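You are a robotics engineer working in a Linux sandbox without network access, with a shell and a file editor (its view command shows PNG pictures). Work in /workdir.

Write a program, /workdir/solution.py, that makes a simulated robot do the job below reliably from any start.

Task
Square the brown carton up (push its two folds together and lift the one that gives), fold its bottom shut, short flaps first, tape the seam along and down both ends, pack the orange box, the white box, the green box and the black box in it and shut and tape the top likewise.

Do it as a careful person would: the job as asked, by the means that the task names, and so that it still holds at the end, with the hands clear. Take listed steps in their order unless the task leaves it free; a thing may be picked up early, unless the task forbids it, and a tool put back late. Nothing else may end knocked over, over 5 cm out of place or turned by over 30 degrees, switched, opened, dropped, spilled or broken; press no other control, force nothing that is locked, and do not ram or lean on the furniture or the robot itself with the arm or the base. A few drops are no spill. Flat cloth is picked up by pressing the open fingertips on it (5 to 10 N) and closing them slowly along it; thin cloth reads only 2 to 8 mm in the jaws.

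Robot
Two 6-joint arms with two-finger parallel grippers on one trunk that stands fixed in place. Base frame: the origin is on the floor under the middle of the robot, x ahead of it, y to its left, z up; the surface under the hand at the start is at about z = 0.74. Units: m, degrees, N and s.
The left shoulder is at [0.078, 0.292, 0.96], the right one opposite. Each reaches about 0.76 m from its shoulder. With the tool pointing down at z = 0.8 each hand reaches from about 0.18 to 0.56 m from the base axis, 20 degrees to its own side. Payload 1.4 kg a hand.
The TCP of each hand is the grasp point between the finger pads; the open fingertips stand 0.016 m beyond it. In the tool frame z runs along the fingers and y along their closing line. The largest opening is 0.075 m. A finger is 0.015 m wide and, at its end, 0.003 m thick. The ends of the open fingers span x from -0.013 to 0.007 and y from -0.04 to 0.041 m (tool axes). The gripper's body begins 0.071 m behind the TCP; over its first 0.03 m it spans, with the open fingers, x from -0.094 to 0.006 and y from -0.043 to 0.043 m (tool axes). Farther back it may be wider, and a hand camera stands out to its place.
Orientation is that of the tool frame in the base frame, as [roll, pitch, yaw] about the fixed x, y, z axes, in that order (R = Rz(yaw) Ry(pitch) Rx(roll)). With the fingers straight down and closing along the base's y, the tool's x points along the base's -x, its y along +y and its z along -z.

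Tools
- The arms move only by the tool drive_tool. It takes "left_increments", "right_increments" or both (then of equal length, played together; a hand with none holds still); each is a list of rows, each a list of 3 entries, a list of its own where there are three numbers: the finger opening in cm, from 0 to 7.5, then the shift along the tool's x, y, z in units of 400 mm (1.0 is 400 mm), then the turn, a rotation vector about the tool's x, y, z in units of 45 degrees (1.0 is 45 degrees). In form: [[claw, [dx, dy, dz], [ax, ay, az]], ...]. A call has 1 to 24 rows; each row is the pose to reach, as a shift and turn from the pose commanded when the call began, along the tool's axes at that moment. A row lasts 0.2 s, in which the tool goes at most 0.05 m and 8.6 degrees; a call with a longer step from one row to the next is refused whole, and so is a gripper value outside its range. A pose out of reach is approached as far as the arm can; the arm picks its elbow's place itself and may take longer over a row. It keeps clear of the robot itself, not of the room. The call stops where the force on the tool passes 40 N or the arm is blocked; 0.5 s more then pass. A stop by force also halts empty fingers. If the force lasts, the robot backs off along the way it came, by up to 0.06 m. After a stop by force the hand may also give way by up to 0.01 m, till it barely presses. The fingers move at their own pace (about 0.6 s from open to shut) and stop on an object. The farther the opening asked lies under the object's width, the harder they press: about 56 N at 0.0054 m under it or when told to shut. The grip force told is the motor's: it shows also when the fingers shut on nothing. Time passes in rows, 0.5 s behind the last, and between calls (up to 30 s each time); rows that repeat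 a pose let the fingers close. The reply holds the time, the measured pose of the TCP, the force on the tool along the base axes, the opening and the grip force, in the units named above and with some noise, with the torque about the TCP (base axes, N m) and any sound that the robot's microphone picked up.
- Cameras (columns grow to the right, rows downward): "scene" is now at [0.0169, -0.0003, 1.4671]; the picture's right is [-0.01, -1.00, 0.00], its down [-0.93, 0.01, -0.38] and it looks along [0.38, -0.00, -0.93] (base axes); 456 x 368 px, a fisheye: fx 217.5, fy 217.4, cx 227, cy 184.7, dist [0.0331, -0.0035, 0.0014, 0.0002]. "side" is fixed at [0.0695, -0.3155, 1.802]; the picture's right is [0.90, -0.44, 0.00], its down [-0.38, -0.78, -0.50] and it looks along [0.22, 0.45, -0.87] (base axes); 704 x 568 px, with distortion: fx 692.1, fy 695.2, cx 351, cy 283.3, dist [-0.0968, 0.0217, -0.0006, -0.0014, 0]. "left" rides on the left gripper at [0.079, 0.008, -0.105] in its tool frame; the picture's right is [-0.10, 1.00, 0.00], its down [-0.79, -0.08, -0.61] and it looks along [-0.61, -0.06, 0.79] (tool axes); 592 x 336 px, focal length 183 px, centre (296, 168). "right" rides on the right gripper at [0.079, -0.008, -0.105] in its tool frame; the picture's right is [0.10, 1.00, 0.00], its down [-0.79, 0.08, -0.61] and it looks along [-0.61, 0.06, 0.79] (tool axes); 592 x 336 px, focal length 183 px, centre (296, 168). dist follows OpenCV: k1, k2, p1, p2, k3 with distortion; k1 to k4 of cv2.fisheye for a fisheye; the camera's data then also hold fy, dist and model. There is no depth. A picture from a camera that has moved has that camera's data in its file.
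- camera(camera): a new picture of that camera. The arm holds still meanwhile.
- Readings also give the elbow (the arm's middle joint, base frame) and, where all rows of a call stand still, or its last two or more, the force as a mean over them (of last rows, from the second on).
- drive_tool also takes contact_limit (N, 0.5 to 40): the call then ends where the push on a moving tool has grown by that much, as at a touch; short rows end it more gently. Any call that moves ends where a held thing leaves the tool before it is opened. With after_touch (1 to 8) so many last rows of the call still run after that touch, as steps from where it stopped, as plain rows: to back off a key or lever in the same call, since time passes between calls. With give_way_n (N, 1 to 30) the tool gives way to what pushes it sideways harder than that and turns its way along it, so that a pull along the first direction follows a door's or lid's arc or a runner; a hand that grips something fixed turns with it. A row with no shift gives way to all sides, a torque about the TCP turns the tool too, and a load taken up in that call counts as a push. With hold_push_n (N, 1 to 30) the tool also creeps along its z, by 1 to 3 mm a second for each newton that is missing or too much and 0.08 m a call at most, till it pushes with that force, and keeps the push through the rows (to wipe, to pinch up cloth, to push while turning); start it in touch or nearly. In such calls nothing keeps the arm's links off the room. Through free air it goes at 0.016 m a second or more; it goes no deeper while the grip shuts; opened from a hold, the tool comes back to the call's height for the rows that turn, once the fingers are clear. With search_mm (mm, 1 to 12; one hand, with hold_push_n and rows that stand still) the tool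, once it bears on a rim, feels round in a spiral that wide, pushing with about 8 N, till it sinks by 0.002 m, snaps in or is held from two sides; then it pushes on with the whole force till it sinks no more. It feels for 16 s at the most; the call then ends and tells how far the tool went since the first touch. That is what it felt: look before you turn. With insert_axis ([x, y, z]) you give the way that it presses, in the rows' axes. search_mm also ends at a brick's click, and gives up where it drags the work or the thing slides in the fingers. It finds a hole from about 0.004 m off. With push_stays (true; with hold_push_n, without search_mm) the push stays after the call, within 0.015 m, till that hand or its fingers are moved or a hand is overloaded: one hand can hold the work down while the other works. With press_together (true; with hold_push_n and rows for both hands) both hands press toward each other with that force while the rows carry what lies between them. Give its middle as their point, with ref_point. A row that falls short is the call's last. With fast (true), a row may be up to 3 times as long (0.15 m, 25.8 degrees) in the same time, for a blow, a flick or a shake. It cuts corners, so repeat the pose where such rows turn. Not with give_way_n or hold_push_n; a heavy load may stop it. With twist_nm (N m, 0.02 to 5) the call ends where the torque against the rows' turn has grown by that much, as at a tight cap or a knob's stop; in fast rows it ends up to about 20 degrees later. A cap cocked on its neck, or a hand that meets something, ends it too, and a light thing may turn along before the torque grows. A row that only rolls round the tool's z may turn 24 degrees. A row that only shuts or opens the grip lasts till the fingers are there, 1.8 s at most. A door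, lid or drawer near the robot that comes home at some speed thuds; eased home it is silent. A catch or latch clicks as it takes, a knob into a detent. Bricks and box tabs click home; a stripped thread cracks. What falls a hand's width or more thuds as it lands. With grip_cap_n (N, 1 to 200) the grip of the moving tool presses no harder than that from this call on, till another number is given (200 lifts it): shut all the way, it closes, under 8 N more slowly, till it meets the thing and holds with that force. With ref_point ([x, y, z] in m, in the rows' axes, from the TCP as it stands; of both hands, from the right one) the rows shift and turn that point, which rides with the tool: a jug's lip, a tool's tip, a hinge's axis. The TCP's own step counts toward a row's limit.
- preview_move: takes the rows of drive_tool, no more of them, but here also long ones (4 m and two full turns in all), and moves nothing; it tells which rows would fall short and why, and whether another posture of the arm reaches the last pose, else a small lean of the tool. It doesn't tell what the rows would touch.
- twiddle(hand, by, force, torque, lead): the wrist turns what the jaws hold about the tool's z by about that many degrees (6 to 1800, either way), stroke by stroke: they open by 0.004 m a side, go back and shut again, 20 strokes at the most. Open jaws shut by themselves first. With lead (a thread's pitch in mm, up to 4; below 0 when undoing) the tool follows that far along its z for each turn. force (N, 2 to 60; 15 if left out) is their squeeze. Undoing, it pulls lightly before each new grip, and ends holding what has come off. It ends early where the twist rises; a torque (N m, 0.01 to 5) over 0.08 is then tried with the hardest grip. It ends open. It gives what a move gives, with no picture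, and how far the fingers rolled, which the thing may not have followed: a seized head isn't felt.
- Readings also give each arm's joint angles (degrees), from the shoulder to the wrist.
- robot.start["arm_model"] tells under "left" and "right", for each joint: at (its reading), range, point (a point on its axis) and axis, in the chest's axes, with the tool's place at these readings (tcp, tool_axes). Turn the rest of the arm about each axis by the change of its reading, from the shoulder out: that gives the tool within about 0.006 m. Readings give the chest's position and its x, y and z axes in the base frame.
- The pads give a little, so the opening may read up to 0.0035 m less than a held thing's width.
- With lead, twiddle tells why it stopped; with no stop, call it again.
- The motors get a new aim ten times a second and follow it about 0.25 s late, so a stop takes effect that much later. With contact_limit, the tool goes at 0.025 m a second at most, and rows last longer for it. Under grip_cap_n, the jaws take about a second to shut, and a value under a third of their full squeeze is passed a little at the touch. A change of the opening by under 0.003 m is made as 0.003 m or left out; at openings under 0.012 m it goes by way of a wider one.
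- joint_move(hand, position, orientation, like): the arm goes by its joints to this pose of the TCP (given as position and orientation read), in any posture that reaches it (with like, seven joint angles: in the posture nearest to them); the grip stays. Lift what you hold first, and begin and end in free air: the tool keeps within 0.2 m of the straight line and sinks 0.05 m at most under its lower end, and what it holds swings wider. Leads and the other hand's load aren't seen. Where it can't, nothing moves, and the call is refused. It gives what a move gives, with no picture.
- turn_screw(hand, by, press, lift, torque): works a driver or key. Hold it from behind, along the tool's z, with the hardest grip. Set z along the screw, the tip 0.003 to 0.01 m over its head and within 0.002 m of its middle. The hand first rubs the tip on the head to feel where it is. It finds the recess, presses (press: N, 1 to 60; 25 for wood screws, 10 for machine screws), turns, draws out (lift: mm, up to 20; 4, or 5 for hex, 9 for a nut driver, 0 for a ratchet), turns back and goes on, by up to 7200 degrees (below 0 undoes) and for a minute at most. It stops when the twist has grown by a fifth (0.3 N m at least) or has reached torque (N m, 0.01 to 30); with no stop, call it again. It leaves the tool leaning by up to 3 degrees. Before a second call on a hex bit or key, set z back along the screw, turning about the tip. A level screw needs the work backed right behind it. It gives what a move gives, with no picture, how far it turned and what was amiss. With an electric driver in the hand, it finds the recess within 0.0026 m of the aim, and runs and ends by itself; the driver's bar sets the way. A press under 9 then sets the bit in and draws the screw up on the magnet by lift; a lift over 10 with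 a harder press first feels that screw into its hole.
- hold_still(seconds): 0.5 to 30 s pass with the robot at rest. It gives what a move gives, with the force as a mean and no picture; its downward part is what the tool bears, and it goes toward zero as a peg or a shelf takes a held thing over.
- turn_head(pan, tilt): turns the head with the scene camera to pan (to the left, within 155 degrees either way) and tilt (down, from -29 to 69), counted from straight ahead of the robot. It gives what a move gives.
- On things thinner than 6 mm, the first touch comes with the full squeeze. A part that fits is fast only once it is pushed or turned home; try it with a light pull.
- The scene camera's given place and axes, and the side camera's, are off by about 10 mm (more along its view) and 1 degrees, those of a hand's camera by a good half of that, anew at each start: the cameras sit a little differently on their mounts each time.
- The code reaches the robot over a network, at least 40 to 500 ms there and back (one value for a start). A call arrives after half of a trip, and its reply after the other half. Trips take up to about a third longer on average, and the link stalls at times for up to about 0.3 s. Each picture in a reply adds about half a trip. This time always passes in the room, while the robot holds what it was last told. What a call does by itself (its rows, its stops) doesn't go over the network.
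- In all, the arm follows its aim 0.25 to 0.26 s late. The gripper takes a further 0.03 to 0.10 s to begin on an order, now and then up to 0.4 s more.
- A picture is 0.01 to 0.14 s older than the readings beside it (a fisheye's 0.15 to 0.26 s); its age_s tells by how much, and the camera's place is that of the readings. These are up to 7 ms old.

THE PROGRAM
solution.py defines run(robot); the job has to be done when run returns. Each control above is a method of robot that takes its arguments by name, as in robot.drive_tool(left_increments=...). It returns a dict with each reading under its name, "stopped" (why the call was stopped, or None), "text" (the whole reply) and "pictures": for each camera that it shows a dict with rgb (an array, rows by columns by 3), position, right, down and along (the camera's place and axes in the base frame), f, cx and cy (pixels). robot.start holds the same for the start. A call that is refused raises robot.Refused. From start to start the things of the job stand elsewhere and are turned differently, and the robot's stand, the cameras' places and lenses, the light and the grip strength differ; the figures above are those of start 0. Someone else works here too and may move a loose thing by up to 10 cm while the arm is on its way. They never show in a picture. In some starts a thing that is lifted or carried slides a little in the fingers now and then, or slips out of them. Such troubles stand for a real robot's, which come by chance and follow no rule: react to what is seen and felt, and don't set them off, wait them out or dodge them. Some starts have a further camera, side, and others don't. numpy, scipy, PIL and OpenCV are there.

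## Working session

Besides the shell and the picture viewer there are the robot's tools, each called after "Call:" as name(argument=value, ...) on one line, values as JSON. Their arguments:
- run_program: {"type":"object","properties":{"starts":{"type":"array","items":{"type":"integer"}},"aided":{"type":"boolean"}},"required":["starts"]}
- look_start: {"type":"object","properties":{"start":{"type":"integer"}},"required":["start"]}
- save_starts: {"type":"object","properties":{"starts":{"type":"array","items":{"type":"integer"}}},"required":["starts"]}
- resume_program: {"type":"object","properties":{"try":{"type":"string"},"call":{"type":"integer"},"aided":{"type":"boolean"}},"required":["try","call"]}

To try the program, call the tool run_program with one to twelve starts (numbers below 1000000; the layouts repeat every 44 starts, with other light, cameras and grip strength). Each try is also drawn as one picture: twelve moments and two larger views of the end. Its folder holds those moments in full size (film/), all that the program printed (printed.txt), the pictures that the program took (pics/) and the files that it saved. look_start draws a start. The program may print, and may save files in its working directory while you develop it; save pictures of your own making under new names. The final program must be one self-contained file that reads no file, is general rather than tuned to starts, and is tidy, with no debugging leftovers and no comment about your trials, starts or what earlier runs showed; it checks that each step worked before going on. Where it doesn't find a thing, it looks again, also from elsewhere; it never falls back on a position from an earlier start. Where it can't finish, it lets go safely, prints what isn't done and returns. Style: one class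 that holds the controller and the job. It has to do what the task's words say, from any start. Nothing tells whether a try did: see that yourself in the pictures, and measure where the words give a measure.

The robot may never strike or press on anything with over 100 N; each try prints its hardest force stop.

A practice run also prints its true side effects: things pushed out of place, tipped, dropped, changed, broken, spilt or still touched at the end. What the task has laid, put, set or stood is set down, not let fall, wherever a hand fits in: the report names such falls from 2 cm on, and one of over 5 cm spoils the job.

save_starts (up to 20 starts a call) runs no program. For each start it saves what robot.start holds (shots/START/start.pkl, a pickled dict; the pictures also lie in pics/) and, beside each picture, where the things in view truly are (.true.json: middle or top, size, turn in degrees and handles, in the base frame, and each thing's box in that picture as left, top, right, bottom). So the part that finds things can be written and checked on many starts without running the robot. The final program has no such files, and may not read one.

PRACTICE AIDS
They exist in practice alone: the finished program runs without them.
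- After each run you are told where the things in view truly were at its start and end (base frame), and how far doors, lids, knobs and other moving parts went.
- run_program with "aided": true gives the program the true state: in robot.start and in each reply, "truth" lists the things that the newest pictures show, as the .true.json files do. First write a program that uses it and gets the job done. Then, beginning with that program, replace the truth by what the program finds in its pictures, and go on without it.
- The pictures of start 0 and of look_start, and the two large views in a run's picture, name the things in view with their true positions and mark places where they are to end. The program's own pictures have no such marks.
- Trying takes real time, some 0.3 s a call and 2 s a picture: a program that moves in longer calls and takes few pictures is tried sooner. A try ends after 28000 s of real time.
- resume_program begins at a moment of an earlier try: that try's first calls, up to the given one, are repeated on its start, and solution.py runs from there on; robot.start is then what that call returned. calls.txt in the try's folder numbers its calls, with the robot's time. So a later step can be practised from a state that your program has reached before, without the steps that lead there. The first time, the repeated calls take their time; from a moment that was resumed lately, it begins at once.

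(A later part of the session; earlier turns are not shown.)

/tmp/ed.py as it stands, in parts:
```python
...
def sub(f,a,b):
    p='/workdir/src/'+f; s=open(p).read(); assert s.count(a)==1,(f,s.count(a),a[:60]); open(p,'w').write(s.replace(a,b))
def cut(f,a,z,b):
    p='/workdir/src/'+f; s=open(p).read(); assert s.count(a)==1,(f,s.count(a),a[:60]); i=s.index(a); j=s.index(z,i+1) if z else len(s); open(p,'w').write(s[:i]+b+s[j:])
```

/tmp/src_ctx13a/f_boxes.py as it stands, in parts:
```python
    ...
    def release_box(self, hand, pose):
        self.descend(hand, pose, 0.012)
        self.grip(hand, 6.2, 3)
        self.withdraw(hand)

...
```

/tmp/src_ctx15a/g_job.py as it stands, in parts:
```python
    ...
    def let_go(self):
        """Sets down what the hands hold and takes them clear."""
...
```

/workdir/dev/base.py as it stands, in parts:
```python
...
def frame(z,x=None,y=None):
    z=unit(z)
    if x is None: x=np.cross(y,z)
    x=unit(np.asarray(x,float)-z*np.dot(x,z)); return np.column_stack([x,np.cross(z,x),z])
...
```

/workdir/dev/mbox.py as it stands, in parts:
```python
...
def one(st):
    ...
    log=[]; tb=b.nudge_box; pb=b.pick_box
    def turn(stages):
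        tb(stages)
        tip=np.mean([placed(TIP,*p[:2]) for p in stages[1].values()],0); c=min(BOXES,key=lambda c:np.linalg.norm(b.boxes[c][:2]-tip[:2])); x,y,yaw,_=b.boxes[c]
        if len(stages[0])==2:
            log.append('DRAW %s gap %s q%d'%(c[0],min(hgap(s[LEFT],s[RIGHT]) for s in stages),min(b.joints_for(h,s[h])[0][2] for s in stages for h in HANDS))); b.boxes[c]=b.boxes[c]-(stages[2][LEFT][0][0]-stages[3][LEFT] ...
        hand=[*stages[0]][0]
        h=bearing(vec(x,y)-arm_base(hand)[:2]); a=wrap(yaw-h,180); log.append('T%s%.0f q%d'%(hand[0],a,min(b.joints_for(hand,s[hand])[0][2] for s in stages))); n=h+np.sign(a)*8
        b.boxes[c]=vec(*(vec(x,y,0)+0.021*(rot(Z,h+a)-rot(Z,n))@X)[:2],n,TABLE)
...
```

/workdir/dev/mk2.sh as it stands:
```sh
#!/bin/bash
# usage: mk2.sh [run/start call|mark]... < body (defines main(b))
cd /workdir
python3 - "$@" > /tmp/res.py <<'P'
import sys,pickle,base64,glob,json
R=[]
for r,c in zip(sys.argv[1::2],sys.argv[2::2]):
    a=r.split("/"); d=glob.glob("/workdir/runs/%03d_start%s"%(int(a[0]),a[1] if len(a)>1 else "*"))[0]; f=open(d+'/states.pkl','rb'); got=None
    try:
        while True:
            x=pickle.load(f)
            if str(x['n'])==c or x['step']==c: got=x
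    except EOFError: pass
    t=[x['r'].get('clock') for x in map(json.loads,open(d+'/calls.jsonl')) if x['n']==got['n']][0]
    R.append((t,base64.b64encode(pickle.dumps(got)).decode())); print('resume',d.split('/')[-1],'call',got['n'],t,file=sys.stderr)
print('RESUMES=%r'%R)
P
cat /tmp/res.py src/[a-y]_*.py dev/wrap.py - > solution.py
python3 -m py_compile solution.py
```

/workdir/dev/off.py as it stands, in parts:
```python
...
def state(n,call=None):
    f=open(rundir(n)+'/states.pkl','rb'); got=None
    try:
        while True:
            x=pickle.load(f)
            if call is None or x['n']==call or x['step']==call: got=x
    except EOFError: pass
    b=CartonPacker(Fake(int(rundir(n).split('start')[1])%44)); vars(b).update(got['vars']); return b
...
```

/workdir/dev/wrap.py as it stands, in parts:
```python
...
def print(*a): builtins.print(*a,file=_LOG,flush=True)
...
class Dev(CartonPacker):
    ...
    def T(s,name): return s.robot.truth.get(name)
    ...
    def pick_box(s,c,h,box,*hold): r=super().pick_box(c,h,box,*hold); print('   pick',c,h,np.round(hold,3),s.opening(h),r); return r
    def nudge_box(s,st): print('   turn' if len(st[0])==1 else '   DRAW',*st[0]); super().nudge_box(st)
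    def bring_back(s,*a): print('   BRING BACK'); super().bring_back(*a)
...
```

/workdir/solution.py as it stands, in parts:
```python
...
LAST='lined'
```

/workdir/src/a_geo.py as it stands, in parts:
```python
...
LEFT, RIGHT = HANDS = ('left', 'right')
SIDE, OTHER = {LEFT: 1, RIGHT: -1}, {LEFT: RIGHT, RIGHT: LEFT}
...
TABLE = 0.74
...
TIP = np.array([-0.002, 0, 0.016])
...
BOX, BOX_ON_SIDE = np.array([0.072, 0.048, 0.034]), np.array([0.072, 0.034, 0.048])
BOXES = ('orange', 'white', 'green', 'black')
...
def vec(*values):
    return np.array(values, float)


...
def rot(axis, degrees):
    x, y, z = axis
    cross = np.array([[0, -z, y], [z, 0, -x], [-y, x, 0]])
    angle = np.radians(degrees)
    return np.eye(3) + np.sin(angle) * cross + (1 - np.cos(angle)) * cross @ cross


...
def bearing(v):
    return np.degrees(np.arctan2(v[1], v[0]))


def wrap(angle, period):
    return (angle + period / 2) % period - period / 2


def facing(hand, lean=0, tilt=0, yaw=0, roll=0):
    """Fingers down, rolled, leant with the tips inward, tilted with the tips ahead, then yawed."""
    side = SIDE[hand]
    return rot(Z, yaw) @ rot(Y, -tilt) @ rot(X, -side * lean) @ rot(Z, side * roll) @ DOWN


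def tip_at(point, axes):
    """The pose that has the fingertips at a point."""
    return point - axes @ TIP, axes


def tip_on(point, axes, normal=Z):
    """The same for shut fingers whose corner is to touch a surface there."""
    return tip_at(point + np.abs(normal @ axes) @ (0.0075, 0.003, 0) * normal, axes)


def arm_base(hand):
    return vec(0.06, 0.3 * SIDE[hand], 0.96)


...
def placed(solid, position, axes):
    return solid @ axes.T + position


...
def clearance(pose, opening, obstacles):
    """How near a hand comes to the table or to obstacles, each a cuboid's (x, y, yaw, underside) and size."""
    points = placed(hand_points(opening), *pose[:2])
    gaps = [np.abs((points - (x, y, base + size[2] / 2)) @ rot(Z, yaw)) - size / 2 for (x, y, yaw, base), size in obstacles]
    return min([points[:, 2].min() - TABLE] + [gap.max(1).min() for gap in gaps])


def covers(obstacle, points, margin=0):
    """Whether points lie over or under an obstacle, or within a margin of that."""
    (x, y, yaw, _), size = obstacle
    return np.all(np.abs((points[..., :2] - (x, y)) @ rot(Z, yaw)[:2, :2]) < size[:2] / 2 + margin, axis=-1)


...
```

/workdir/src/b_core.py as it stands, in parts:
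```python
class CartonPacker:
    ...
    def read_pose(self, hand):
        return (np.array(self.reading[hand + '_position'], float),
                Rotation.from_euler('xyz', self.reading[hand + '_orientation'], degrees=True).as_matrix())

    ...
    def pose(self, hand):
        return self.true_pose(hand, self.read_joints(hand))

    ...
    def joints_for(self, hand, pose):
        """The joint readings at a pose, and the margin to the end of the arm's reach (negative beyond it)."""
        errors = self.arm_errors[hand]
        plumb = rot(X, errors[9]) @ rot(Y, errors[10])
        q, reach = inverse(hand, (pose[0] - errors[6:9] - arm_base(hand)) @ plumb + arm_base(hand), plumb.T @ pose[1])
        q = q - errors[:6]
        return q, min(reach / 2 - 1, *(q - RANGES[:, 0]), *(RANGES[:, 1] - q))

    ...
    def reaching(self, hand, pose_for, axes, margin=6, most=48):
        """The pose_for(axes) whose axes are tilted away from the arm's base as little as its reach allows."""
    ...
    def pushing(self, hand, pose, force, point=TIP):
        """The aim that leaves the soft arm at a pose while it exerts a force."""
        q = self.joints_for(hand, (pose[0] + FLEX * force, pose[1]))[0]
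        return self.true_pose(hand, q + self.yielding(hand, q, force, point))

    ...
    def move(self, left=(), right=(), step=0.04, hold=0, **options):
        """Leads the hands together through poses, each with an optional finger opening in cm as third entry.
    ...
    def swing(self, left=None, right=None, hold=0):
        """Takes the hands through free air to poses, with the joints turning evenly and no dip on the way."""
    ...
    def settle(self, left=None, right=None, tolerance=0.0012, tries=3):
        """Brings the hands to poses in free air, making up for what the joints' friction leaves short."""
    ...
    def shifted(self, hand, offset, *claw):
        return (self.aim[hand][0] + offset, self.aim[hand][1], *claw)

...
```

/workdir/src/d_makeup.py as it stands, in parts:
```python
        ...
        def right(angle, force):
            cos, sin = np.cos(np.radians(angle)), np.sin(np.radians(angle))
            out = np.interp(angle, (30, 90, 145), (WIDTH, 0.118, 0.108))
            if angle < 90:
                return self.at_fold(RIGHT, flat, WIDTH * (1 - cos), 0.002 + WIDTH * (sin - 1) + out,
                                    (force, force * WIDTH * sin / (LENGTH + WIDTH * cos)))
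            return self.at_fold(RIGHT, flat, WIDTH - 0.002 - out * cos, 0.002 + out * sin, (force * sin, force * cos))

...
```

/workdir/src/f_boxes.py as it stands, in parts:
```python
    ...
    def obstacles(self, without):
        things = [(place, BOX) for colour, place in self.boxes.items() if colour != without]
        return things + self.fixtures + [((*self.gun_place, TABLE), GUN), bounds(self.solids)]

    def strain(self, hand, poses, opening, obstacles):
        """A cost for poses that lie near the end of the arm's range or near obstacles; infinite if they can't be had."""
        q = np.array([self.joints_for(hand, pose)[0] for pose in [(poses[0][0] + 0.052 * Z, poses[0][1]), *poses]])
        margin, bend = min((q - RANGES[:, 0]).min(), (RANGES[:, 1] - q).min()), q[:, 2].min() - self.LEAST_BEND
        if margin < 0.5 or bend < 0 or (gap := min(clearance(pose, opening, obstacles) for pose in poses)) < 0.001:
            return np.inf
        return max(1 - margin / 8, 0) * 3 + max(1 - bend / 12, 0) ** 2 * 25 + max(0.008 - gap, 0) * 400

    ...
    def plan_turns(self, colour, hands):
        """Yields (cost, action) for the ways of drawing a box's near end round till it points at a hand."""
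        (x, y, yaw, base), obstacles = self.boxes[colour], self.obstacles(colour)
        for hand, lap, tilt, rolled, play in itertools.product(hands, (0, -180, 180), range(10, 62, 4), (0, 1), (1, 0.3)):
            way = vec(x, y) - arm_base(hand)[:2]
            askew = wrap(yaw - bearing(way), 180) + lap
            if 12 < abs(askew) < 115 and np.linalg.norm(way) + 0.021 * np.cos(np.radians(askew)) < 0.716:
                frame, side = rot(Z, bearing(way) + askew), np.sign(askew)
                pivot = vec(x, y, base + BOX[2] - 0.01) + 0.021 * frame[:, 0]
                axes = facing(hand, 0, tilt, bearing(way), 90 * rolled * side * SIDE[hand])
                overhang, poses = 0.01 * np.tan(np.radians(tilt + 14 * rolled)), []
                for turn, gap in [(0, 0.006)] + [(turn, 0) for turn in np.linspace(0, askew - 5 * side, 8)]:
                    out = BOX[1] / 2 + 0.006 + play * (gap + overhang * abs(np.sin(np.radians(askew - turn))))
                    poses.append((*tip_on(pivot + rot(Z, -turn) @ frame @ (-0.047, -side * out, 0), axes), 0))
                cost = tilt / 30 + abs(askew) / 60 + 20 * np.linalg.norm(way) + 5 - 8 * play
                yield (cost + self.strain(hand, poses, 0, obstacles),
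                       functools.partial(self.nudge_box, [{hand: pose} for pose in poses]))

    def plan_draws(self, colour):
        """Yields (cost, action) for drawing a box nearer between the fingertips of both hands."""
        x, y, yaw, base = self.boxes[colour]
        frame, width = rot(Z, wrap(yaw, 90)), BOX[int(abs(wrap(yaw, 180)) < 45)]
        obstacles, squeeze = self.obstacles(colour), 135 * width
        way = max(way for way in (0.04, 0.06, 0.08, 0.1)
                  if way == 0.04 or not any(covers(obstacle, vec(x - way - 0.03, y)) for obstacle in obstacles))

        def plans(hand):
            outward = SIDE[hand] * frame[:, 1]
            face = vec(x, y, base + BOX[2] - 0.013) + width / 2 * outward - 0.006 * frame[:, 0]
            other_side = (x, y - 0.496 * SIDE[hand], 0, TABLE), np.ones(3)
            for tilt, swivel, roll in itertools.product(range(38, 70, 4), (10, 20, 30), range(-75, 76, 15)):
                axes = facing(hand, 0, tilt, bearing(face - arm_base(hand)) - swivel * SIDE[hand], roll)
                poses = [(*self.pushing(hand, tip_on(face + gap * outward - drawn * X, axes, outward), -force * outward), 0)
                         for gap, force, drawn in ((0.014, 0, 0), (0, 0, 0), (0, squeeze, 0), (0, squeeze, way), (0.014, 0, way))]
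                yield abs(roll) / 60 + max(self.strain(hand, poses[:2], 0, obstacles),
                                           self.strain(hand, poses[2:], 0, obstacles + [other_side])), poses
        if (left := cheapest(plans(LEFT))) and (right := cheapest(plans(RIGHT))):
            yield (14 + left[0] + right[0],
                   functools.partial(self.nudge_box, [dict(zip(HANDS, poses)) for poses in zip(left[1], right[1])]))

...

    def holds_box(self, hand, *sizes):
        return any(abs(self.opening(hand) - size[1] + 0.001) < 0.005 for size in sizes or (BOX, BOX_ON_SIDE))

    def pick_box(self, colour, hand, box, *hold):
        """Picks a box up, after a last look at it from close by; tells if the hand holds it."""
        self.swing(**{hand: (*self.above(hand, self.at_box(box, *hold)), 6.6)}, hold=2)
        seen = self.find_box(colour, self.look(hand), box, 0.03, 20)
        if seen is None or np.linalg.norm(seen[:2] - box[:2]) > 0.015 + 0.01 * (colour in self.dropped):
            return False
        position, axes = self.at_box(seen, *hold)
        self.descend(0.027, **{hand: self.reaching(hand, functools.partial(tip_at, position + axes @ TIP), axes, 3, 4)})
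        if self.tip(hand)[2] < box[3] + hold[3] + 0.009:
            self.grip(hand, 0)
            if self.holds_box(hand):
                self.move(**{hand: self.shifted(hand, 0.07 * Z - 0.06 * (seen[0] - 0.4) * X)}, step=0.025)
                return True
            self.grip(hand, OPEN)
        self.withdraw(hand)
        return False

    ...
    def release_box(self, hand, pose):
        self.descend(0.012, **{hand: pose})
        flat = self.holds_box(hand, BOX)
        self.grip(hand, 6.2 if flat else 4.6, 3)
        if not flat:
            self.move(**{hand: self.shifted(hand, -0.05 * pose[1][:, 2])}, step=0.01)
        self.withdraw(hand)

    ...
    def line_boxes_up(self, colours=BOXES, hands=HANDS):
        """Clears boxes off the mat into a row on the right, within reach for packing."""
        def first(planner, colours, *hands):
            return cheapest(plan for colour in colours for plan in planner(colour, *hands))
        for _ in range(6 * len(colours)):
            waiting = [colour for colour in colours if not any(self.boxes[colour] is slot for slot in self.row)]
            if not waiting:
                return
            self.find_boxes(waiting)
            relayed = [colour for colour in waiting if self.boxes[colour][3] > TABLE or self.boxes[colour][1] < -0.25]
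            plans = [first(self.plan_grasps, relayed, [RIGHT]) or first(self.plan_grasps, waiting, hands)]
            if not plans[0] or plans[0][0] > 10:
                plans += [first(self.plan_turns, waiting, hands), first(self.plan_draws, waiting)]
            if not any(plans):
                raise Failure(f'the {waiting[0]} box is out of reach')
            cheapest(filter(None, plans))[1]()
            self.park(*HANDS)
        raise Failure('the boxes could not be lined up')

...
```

```bash
cd /workdir && cat > /tmp/d5.py <<'E'
exec(open('/workdir/dev/mock.py').read())
for run,c,col,box in (((81,8),143,'black',(0.722,0.007,-77,TABLE)),((81,22),128,'white',(0.729,0.012,-117,TABLE))):
    b=state(run,c); x,y,yaw,base=box; frame=rot(Z,wrap(yaw,90)); obstacles=b.obstacles(col); print(run,'placard',np.round(b.placard[0],3))
    for hand in HANDS:
        outward=SIDE[hand]*frame[:,1]; face=vec(x,y,base+BOX[2]-0.013)+0.036*outward-0.006*frame[:,0]; other=(x,y-0.5*SIDE[hand],0,TABLE),np.ones(3); out=[]
        for tilt,swivel,roll in itertools.product(range(38,80,4),(10,20,30,40),range(-90,91,15)):
            axes=facing(hand,0,tilt,bearing(face-arm_base(hand))-swivel*SIDE[hand],roll)
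            poses=[(*b.pushing(hand,tip_on(face+gap*outward-drawn*X,axes,outward),-force*outward),0) for gap,force,drawn in ((0.014,0,0),(0,0,0),(0,10,0),(0,10,0.08),(0.014,0,0.08))]
            s=b.strain(hand,poses,0,obstacles)
            if s<np.inf: out.append((round(1000*min(clearance(p,0,[other]) for p in poses)),tilt,swivel,roll,round(s,1),round(1000*(placed(TIP,*poses[2][:2])-face)@-outward)))
        print(hand,[tuple(map(float,o)) for o in sorted(out,key=lambda o:-o[0]+o[4]/2)[:7]])
E
python3 /tmp/d5.py; sed -n '/^def clearance/,/^def /p' src/a_geo.py
```

```text
(81, 8) placard [0.996 0.047 3.013 0.74 ]
left [(12.0, 62.0, 30.0, 90.0, 0.0, 14.0), (11.0, 62.0, 30.0, 75.0, 0.2, 16.0), (9.0, 62.0, 20.0, 90.0, 0.0, 16.0), (11.0, 58.0, 30.0, 90.0, 4.3, 15.0), (8.0, 62.0, 20.0, 75.0, 0.0, 17.0), (8.0, 66.0, 30.0, 90.0, 0.1, 13.0), (8.0, 66.0, 20.0, 75.0, 1.0, 16.0)]
right [(7.0, 66.0, 20.0, 90.0, 8.4, 27.0), (4.0, 66.0, 40.0, -75.0, 2.5, 33.0), (3.0, 62.0, 40.0, -75.0, 2.5, 33.0), (7.0, 66.0, 20.0, 75.0, 11.4, 28.0), (1.0, 70.0, 30.0, -75.0, 2.8, 36.0), (1.0, 70.0, 40.0, -75.0, 2.8, 32.0), (0.0, 62.0, 30.0, -60.0, 2.0, 36.0)]
(81, 22) placard [ 1.005  0.06  -1.984  0.74 ]
left [(-3.0, 66.0, 30.0, -90.0, 1.2, 40.0), (-3.0, 66.0, 30.0, -75.0, 1.6, 41.0), (-3.0, 62.0, 30.0, -90.0, 2.0, 40.0), (-3.0, 62.0, 30.0, -75.0, 7.7, 41.0), (-3.0, 58.0, 30.0, -90.0, 15.9, 40.0), (-8.0, 70.0, 10.0, 75.0, 11.1, 38.0), (-15.0, 66.0, 20.0, -90.0, 1.4, 41.0)]
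right [(8.0, 66.0, 20.0, 90.0, 0.1, 11.0), (8.0, 66.0, 20.0, 75.0, 1.4, 13.0), (6.0, 66.0, 40.0, -75.0, 0.2, 17.0), (7.0, 62.0, 20.0, 90.0, 3.0, 13.0), (4.0, 62.0, 40.0, -75.0, 0.0, 20.0), (4.0, 62.0, 40.0, -60.0, 0.5, 20.0), (7.0, 62.0, 20.0, 75.0, 8.4, 15.0)]
def clearance(pose, opening, obstacles):
    """How near a hand comes to the table or to obstacles, each a cuboid's (x, y, yaw, underside) and size."""
    points = placed(hand_points(opening), *pose[:2])
    gaps = [np.abs((points - (x, y, base + size[2] / 2)) @ rot(Z, yaw)) - size / 2 for (x, y, yaw, base), size in obstacles]
    return min([points[:, 2].min() - TABLE] + [gap.max(1).min() for gap in gaps])


def covers(obstacle, points, margin=0):
```

```bash
cd /workdir && cat > /tmp/e.py <<'E'
exec(open('/workdir/dev/ed.py').read())
cut('f_boxes.py',"    def plan_draws(","    def holds_box(",'''    def plan_sweeps(self, colour, hands):
        """Yields (cost, action) for the ways of sweeping a box with the edge of the fingers toward the other arm."""
        (x, y, yaw, base), obstacles = self.boxes[colour], self.obstacles(colour)
        for hand, sweep, tilt, beyond in itertools.product(hands, (10, 6), range(52, 68, 2), (0.02, 0.014, 0.008)):
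            pivot, side = arm_base(hand) * (1, 1, 0), SIDE[hand]
            way = vec(x, y, 0) - pivot
            end = pivot + rot(Z, -side * sweep) @ way
            gain = np.linalg.norm(way) - np.linalg.norm((end - arm_base(OTHER[hand]))[:2])
            if gain > 0.025 and not any(covers(obstacle, np.linspace(pivot + way, end, 4)[1:], 0.045).any()
                                        for obstacle in obstacles):
                out, poses = np.abs(rot(Z, yaw - bearing(way))[1]) @ BOX / 2 + 0.008, []
                for turn, gap in [(0, 0.012), *((turn, 0) for turn in np.linspace(0, sweep, 4)), (sweep, 0.012)]:
                    heading = bearing(way) - side * turn
                    point = pivot + rot(Z, heading) @ (np.linalg.norm(way) + beyond, side * (out + gap), base + 0.018)
                    poses.append((*tip_at(point, facing(hand, 0, tilt, heading - 5 * side, 90)), 0))
                yield (20 - sweep / 3 - 300 * beyond + self.strain(hand, poses, 0, obstacles),
                       functools.partial(self.nudge_box, hand, poses))

    def above(self, hand, pose):
        """A pose high over another, from which the hand can swing clear of what lies on the bench."""
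        return self.reaching(hand, lambda axes: (pose[0] + 0.12 * Z - 0.06 * pose[1][:, 2] * (1, 1, 0), axes), pose[1])

    def descend(self, hand, pose, gap):
        """Comes down from above to a pose, with a stop a gap short of it to get the position right."""
        self.move(**{hand: (pose[0] + (gap + 0.025) * Z, pose[1])})
        self.settle(**{hand: (pose[0] + gap * Z, pose[1])}, tolerance=0.002, tries=2)
        self.move(**{hand: pose}, step=0.007, hold=1)

    def withdraw(self, hand):
        self.move(**{hand: [self.shifted(hand, 0.05 * Z), self.above(hand, self.aim[hand])]}, step=0.03)

    def nudge_box(self, hand, poses):
        self.swing(**{hand: (*self.above(hand, poses[0]), 0)})
        self.descend(hand, poses[0], 0.018)
        self.move(**{hand: poses}, step=0.005, hold=1)
        self.withdraw(hand)

''')
sub('f_boxes.py',"""                yield (cost + self.strain(hand, poses, 0, obstacles),
                       functools.partial(self.nudge_box, [{hand: pose} for pose in poses]))
""","""                yield cost + self.strain(hand, poses, 0, obstacles), functools.partial(self.nudge_box, hand, poses)
""")
sub('f_boxes.py',"self.descend(0.027, **{hand: self.reaching(hand, functools.partial(tip_at, position + axes @ TIP), axes, 3, 4)})","self.descend(hand, self.reaching(hand, functools.partial(tip_at, position + axes @ TIP), axes, 3, 4), 0.027)")
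sub('f_boxes.py',"self.descend(0.012, **{hand: pose})","self.descend(hand, pose, 0.012)")
sub('f_boxes.py',"first(self.plan_draws, waiting)]","first(self.plan_sweeps, waiting, hands)]")
s=open('/workdir/dev/wrap.py').read()
s=s.replace("def nudge_box(s,st): print('   turn' if len(st[0])==1 else '   DRAW',*st[0]); super().nudge_box(st)","def nudge_box(s,h,p): print('   SWEEP' if len(p)==6 else '   turn',h); super().nudge_box(h,p)")
open('/workdir/dev/wrap.py','w').write(s)
s=open('/workdir/dev/mbox.py').read()
a=s.index("    def turn(stages):"); b=s.index("        h=bearing(vec(x,y)")
s=s[:a]+'''    def turn(hand,poses):
        tb(hand,poses); stages=[{hand:p} for p in poses]
        tip=placed(TIP,*poses[1][:2]); c=min(BOXES,key=lambda c:np.linalg.norm(b.boxes[c][:2]-tip[:2])); x,y,yaw,_=b.boxes[c]
        if len(poses)==6:
            o=arm_base(hand); t=bearing(placed(TIP,*poses[4][:2])-o)-bearing(tip-o); e=o+rot(Z,t)@(vec(x,y,0)-o)
            log.append('SWEEP%s %s %.0f beyond %.0f q%d'%(hand[0],c[0],t,1000*(np.linalg.norm((tip-o)[:2])-np.linalg.norm((e-o)[:2])),min(b.joints_for(hand,p)[0][2] for p in poses))); b.boxes[c]=vec(*e[:2],yaw+t,TABLE); return
'''+s[b:]
open('/workdir/dev/mbox.py','w').write(s)
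E
python3 /tmp/e.py; grep -n "descend\|withdraw" src/*.py | cut -c1-100; timeout 560 python3 dev/mbox.py 2>&1 | grep -v "tote?" | cut -c1-150
```

```text
src/f_boxes.py:121:    def descend(self, hand, pose, gap):
src/f_boxes.py:127:    def withdraw(self, hand):
src/f_boxes.py:132:        self.descend(hand, poses[0], 0.018)
src/f_boxes.py:134:        self.withdraw(hand)
src/f_boxes.py:146:        self.descend(hand, self.reaching(hand, functools.partial(tip_at, position
src/f_boxes.py:153:        self.withdraw(hand)
src/f_boxes.py:181:        self.descend(hand, pose, 0.012)
src/f_boxes.py:186:        self.withdraw(hand)
3 Tl-80 q48 SWEEPl w -6 beyond 9 q40   8s
5 Tl-71 q53   7s
6 SWEEPl w -10 beyond 22 q55   8s
8 SWEEPl b -10 beyond 10 q38 Tr75 q47   7s
11  (1.9, 'right', array([-12.,  -3., 173., -21.,  84., -10.])) 7s
12  (1.7, 'right', array([ 13.,  -4., 173., -21.,  97.,  11.])) 6s
14 Tl86 q44   6s
15 Tl-55 q54   7s
18 Tl-87 q57 Tl-80 q52   10s
19 SWEEPr w 10 beyond 22 q46 Tl-66 q45   7s
20 Tl-88 q51   8s
22 SWEEPl w -10 beyond 9 q35   6s
24  (-3.5, 'right', array([ 53., -17., 179.,  -2., 115.,  48.])) 7s
27 Tl-84 q47   7s
28 Tr-84 q39   6s
29 gl:48/0/24 q40 Tl-85 q46   5s
37 Tl-69 q50   5s
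39 Tl-69 q48   6s
40  (1.9, 'right', array([-20.,  -4., 173., -20.,  79., -17.])) 6s
```

```bash
cd /workdir && sed -i 's/yield (20 - sweep \/ 3 - 300 \* beyond/yield (25 - sweep \/ 3 - 300 * beyond/' src/f_boxes.py && dev/mk2.sh 81/8 143 81/22 128 81/81 295 <<'E'
def main(b):
    global LAST
    if b.robot.n==295:
        b.command[LEFT]=b.read_pose(LEFT); b.aim[LEFT]=b.pose(LEFT)
        b.let_go(); print(b.T('red tape gun')['centre'],b.gun_place); b.spot=vec(0.382,-0.1,18); LAST='over'
    else: LAST='lined'
    b.run()
E
```

```text
resume 081_start8 call 143 231.6
resume 081_start22 call 128 274.6
resume 081_start81 call 295 581.1
```

Call:
resume_program(try="081_start8", call=143, aided=true)

```text
start 8: the program ran to its end; ended at 315 s after 42 calls; force stops 0; side effects: none; picture: runs/082_start8/film.png
truly, at the start (base frame, m): orange box middle [0.659, -0.11, 0.757], turned -6.0 degrees; brown carton inside top [0.384, 0.034, 0.808], turned -85.0 degrees; white box middle [0.591, -0.018, 0.757], turned -79.0 degrees; green box middle [0.614, 0.122, 0.757], turned -162.0 degrees; black box middle [0.722, 0.007, 0.757], turned -77.0 degrees; brown carton back bottom flap middle [0.356, -0.099, 0.75], turned to 0.0 degrees (shut 90.0, open 0.0); brown carton back wall middle [0.435, -0.092, 0.75], turned to 178.0 degrees (shut 90.0, open 0.0); brown carton front bottom flap middle [0.345, 0.031, 0.742], turned to 0.0 degrees (shut 90.0, open 0.0); brown carton left bottom flap middle [0.346, 0.061, 0.748], turned to 0.0 degrees (shut 90.0, open 0.0); brown carton back top flap middle [0.513, -0.085, 0.75], turned to 0.0 degrees (shut 90.0, open 0.0); brown carton left wall middle [0.421, 0.068, 0.748], turned to 2.0 degrees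 (shut 90.0, open 0.0); brown carton front top flap middle [0.502, 0.045, 0.742], turned to 0.0 degrees (shut 90.0, open 0.0); brown carton left top flap middle [0.495, 0.074, 0.748], turned to 0.0 degrees (shut 90.0, open 0.0); red tape gun middle [0.482, 0.339, 0.769], turned 12.0 degrees; blue case middle [0.65, -0.322, 0.761], turned -90.0 degrees; roll hub middle [0.39, 0.505, 0.756], turned -90.0 degrees
truly, at the end (base frame, m): orange box middle [0.407, -0.306, 0.757], turned 0.0 degrees; brown carton inside top [0.384, 0.034, 0.808], turned -85.0 degrees; white box middle [0.414, -0.386, 0.757], turned 0.0 degrees; green box middle [0.408, -0.465, 0.757], turned 180.0 degrees; black box middle [0.408, -0.542, 0.757], turned -177.0 degrees; roll hub middle [0.39, 0.505, 0.756], turned -90.0 degrees; clamp disc middle [0.4, 0.645, 0.747], turned -90.0 degrees; white guide roller middle [0.505, 0.485, 0.762], turned -90.0 degrees; red tape gun middle [0.482, 0.339, 0.769], turned 12.0 degrees; guard film roll middle [0.39, 0.785, 0.755], turned -90.0 degrees
truly, parts that move: brown carton back bottom flap turns from 90 (shut) to 0 (open) degrees: 0 at the start, 0 to 0.5 on the way, 0.5 at the end; brown carton back wall turns from 90 (shut) to 0 (open) degrees: 178 at the start, 178 to 178 on the way, 178 at the end; brown carton front bottom flap turns from 90 (shut) to 0 (open) degrees: 0 at the start, 0 to 0.1 on the way, 0.1 at the end; brown carton left bottom flap turns from 90 (shut) to 0 (open) degrees: 0 at the start, 0 to 0.3 on the way, 0.3 at the end; brown carton back top flap turns from 90 (shut) to 0 (open) degrees: 0 at the start, 0 to 0 on the way, 0 at the end; brown carton left wall turns from 90 (shut) to 0 (open) degrees: 2 at the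 start, 2 to 2 on the way, 2 at the end; brown carton front top flap turns from 90 (shut) to 0 (open) degrees: 0 at the start, 0 to 0 on the way, -0 at the end; brown carton left top flap turns from 90 (shut) to 0 (open) degrees: 0 at the start, 0 to 0 on the way, 0 at the end
```

Call:
resume_program(try="081_start22", call=128, aided=true)

```text
start 22: the program ran to its end; ended at 399 s after 90 calls; force stops 0; side effects: none; picture: runs/083_start22/film.png
truly, at the start (base frame, m): orange box middle [0.657, -0.191, 0.757], turned 24.0 degrees; brown carton inside top [0.352, -0.016, 0.808], turned -81.0 degrees; white box middle [0.729, 0.012, 0.757], turned -117.0 degrees; green box middle [0.586, -0.07, 0.757], turned -69.0 degrees; black box middle [0.557, 0.133, 0.757], turned -70.0 degrees; brown carton left bottom flap middle [0.313, 0.008, 0.748], turned to 0.0 degrees (shut 90.0, open 0.0); brown carton front bottom flap middle [0.313, -0.022, 0.742], turned to 0.0 degrees (shut 90.0, open 0.0); brown carton left wall middle [0.387, 0.019, 0.748], turned to 2.0 degrees (shut 90.0, open 0.0); brown carton back bottom flap middle [0.333, -0.151, 0.75], turned to 0.0 degrees (shut 90.0, open 0.0); brown carton back wall middle [0.411, -0.139, 0.75], turned to 178.0 degrees (shut 90.0, open 0.0); brown carton left top flap middle [0.461, 0.031, 0.748], turned to 0.0 degrees (shut 90.0, open 0.0); brown carton front top flap middle [0.469, 0.001, 0.742], turned to 0.0 degrees (shut 90.0, open 0.0); brown carton back top flap middle [0.489, -0.127, 0.75], turned to 0.0 degrees (shut 90.0, open 0.0); red tape gun middle [0.521, 0.285, 0.769], turned 11.0 degrees
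truly, at the end (base frame, m): orange box middle [0.408, -0.349, 0.757], turned 1.0 degrees; brown carton inside top [0.352, -0.016, 0.808], turned -81.0 degrees; white box middle [0.729, 0.012, 0.757], turned -117.0 degrees; green box middle [0.412, -0.428, 0.757], turned 0.0 degrees; black box middle [0.412, -0.509, 0.757], turned 0.0 degrees; roll hub middle [0.39, 0.455, 0.756], turned -90.0 degrees; clamp disc middle [0.4, 0.595, 0.747], turned -90.0 degrees; guard film roll middle [0.39, 0.735, 0.755], turned -90.0 degrees; white guide roller middle [0.505, 0.435, 0.762], turned -90.0 degrees
truly, parts that move: brown carton left bottom flap turns from 90 (shut) to 0 (open) degrees: 0 at the start, 0 to 0.4 on the way, 0.3 at the end; brown carton front bottom flap turns from 90 (shut) to 0 (open) degrees: 0 at the start, 0 to 0.1 on the way, 0.1 at the end; brown carton left wall turns from 90 (shut) to 0 (open) degrees: 2 at the start, 2 to 2 on the way, 2 at the end; brown carton back bottom flap turns from 90 (shut) to 0 (open) degrees: 0 at the start, 0 to 0 on the way, 0 at the end; brown carton back wall turns from 90 (shut) to 0 (open) degrees: 178 at the start, 178 to 178 on the way, 178 at the end; brown carton left top flap turns from 90 (shut) to 0 (open) degrees: 0 at the start, 0 to 0 on the way, 0 at the end; brown carton front top flap turns from 90 (shut) to 0 (open) degrees: 0 at the start, 0 to 0 on the way, 0 at the end; brown carton back top flap turns from 90 (shut) to 0 (open) degrees: 0 at the start, 0 to 0 on the way, 0 at the end
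```

Call:
resume_program(try="081_start81", call=295, aided=true)

```text
start 81: the program ran to its end; ended at 615 s after 23 calls; force stops 0; side effects: none; picture: runs/084_start81/film.png
truly, at the start (base frame, m): orange box middle [0.578, -0.168, 0.757], turned 67.0 degrees; brown carton inside top [0.345, -0.055, 0.808], turned -92.0 degrees; white box middle [0.7, -0.255, 0.757], turned 118.0 degrees; green box middle [0.665, 0.08, 0.757], turned -89.0 degrees; black box middle [0.588, -0.019, 0.757], turned -104.0 degrees; brown carton back wall middle [0.381, -0.186, 0.75], turned to 178.0 degrees (shut 90.0, open 0.0); brown carton back bottom flap middle [0.303, -0.184, 0.75], turned to 0.0 degrees (shut 90.0, open 0.0); brown carton back top flap middle [0.46, -0.188, 0.75], turned to 0.0 degrees (shut 90.0, open 0.0); brown carton front bottom flap middle [0.306, -0.054, 0.742], turned to 0.0 degrees (shut 90.0, open 0.0); brown carton left bottom flap middle [0.311, -0.024, 0.748], turned to 0.0 degrees (shut 90.0, open 0.0); brown carton left wall middle [0.386, -0.026, 0.748], turned to 2.0 degrees (shut 90.0, open 0.0); brown carton front top flap middle [0.464, -0.058, 0.742], turned to 0.0 degrees (shut 90.0, open 0.0); brown carton left top flap middle [0.46, -0.028, 0.748], turned to 0.0 degrees (shut 90.0, open 0.0); red tape gun middle [0.458, 0.231, 0.769], turned 1.0 degrees; blue case middle [0.6, -0.422, 0.761], turned -90.0 degrees; roll hub middle [0.34, 0.405, 0.756], turned -90.0 degrees
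truly, at the end (base frame, m): brown carton middle [0.358, -0.038, 0.851], turned -155.0 degrees; orange box middle [0.409, -0.557, 0.757], turned 0.0 degrees; brown carton inside top [0.387, -0.099, 0.891], turned -155.0 degrees; white box middle [0.408, -0.397, 0.757], turned -179.0 degrees; green box middle [0.409, -0.636, 0.757], turned 0.0 degrees; black box middle [0.407, -0.478, 0.757], turned 180.0 degrees; clamp disc middle [0.35, 0.545, 0.747], turned -90.0 degrees; roll hub middle [0.34, 0.405, 0.756], turned -90.0 degrees; guard film roll middle [0.34, 0.685, 0.755], turned -90.0 degrees; white guide roller middle [0.455, 0.385, 0.762], turned -90.0 degrees; brown carton right wall middle [0.296, -0.141, 0.851], turned to 87.0 degrees (shut 90.0, open 0.0); brown carton right bottom flap middle [0.326, -0.129, 0.89], turned to 95.8 degrees (shut 90.0, open 0.0); brake washer middle [0.455, 0.705, 0.744], turned -90.0 degrees
truly, parts that move: brown carton back wall turns from 90 (shut) to 0 (open) degrees: 178 at the start, 45 to 178 on the way, 93 at the end; brown carton back bottom flap turns from 90 (shut) to 0 (open) degrees: 0 at the start, -20.6 to 90.5 on the way, 52.9 at the end; brown carton back top flap turns from 90 (shut) to 0 (open) degrees: 0 at the start, 0 to 8.3 on the way, 1.6 at the end; brown carton front bottom flap turns from 90 (shut) to 0 (open) degrees: 0 at the start, -0.7 to 90.6 on the way, 53.3 at the end; brown carton left bottom flap turns from 90 (shut) to 0 (open) degrees: 0 at the start, 0 to 168.9 on the way, 98.3 at the end; brown carton left wall turns from 90 (shut) to 0 (open) degrees: 2 at the start, 2 to 135 on the way, 87 at the end; brown carton front top flap turns from 90 (shut) to 0 (open) degrees: 0 at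 the start, 0 to 6.1 on the way, 1.4 at the end; brown carton left top flap turns from 90 (shut) to 0 (open) degrees: 0 at the start, 0 to 3.2 on the way, 1.2 at the end
```

```bash
cd /workdir; ls runs | tail -8; wc -l src/*.py; tail -30 runs/084_start81/log.txt | cut -c1-260
```

```text
081_start48
081_start69
081_start72
081_start8
081_start81
082_start8
083_start22
084_start81
   506 src/a_geo.py
   309 src/b_core.py
    81 src/c_calib.py
   349 src/d_makeup.py
   288 src/e_tape.py
   323 src/f_boxes.py
    52 src/g_job.py
     3 src/z_end.py
  1911 total
Traceback (most recent call last):
  File "solution.py", line 2022, in run
    try: main(b)
         ~~~~^^^
  File "solution.py", line 2030, in main
    b.let_go(); print(b.T('red tape gun')['centre'],b.gun_place); b.spot=vec(0.382,-0.1,18); LAST='over'
                      ~~~~~~~~~~~~~~~~~~~^^^^^^^^^^
TypeError: 'NoneType' object is not subscriptable
```

```bash
cd /workdir; grep -a -v "^ *$" runs/083_start22/log.txt | cut -c1-220 | head -80
```

```text
#129 FAILED lined | the white box is out of reach | line_boxes_up
#129  l[0.164 0.537 1.   ] F[0. 1. 1.] r[ 0.157 -0.53   1.   ] F[ 1. -2.  1.]    
#144 FAILED lined | the white box is out of reach | line_boxes_up
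#144  l[0.164 0.535 1.001] F[1. 0. 0.] r[ 0.155 -0.525  0.999] F[ 0. -2.  1.]    
#159 FAILED lined | the white box is out of reach | line_boxes_up
#159  l[0.163 0.534 1.001] F[-0.  2.  2.] r[ 0.155 -0.525  0.999] F[ 0. -2.  1.]    
#174 FAILED lined | the white box is out of reach | line_boxes_up
#174  l[0.163 0.535 1.002] F[0. 2. 1.] r[ 0.156 -0.525  0.999] F[ 0. -3.  2.]    
#189 FAILED lined | the white box is out of reach | line_boxes_up
#189  l[0.163 0.534 1.001] F[1. 2. 1.] r[ 0.155 -0.526  0.998] F[-0. -2.  1.]    
#204 FAILED lined | the white box is out of reach | line_boxes_up
#204  l[0.163 0.535 1.002] F[0. 1. 1.] r[ 0.155 -0.525  0.999] F[ 1. -2.  1.]    
Stopped, as the white box is out of reach. Not done: lined.
```

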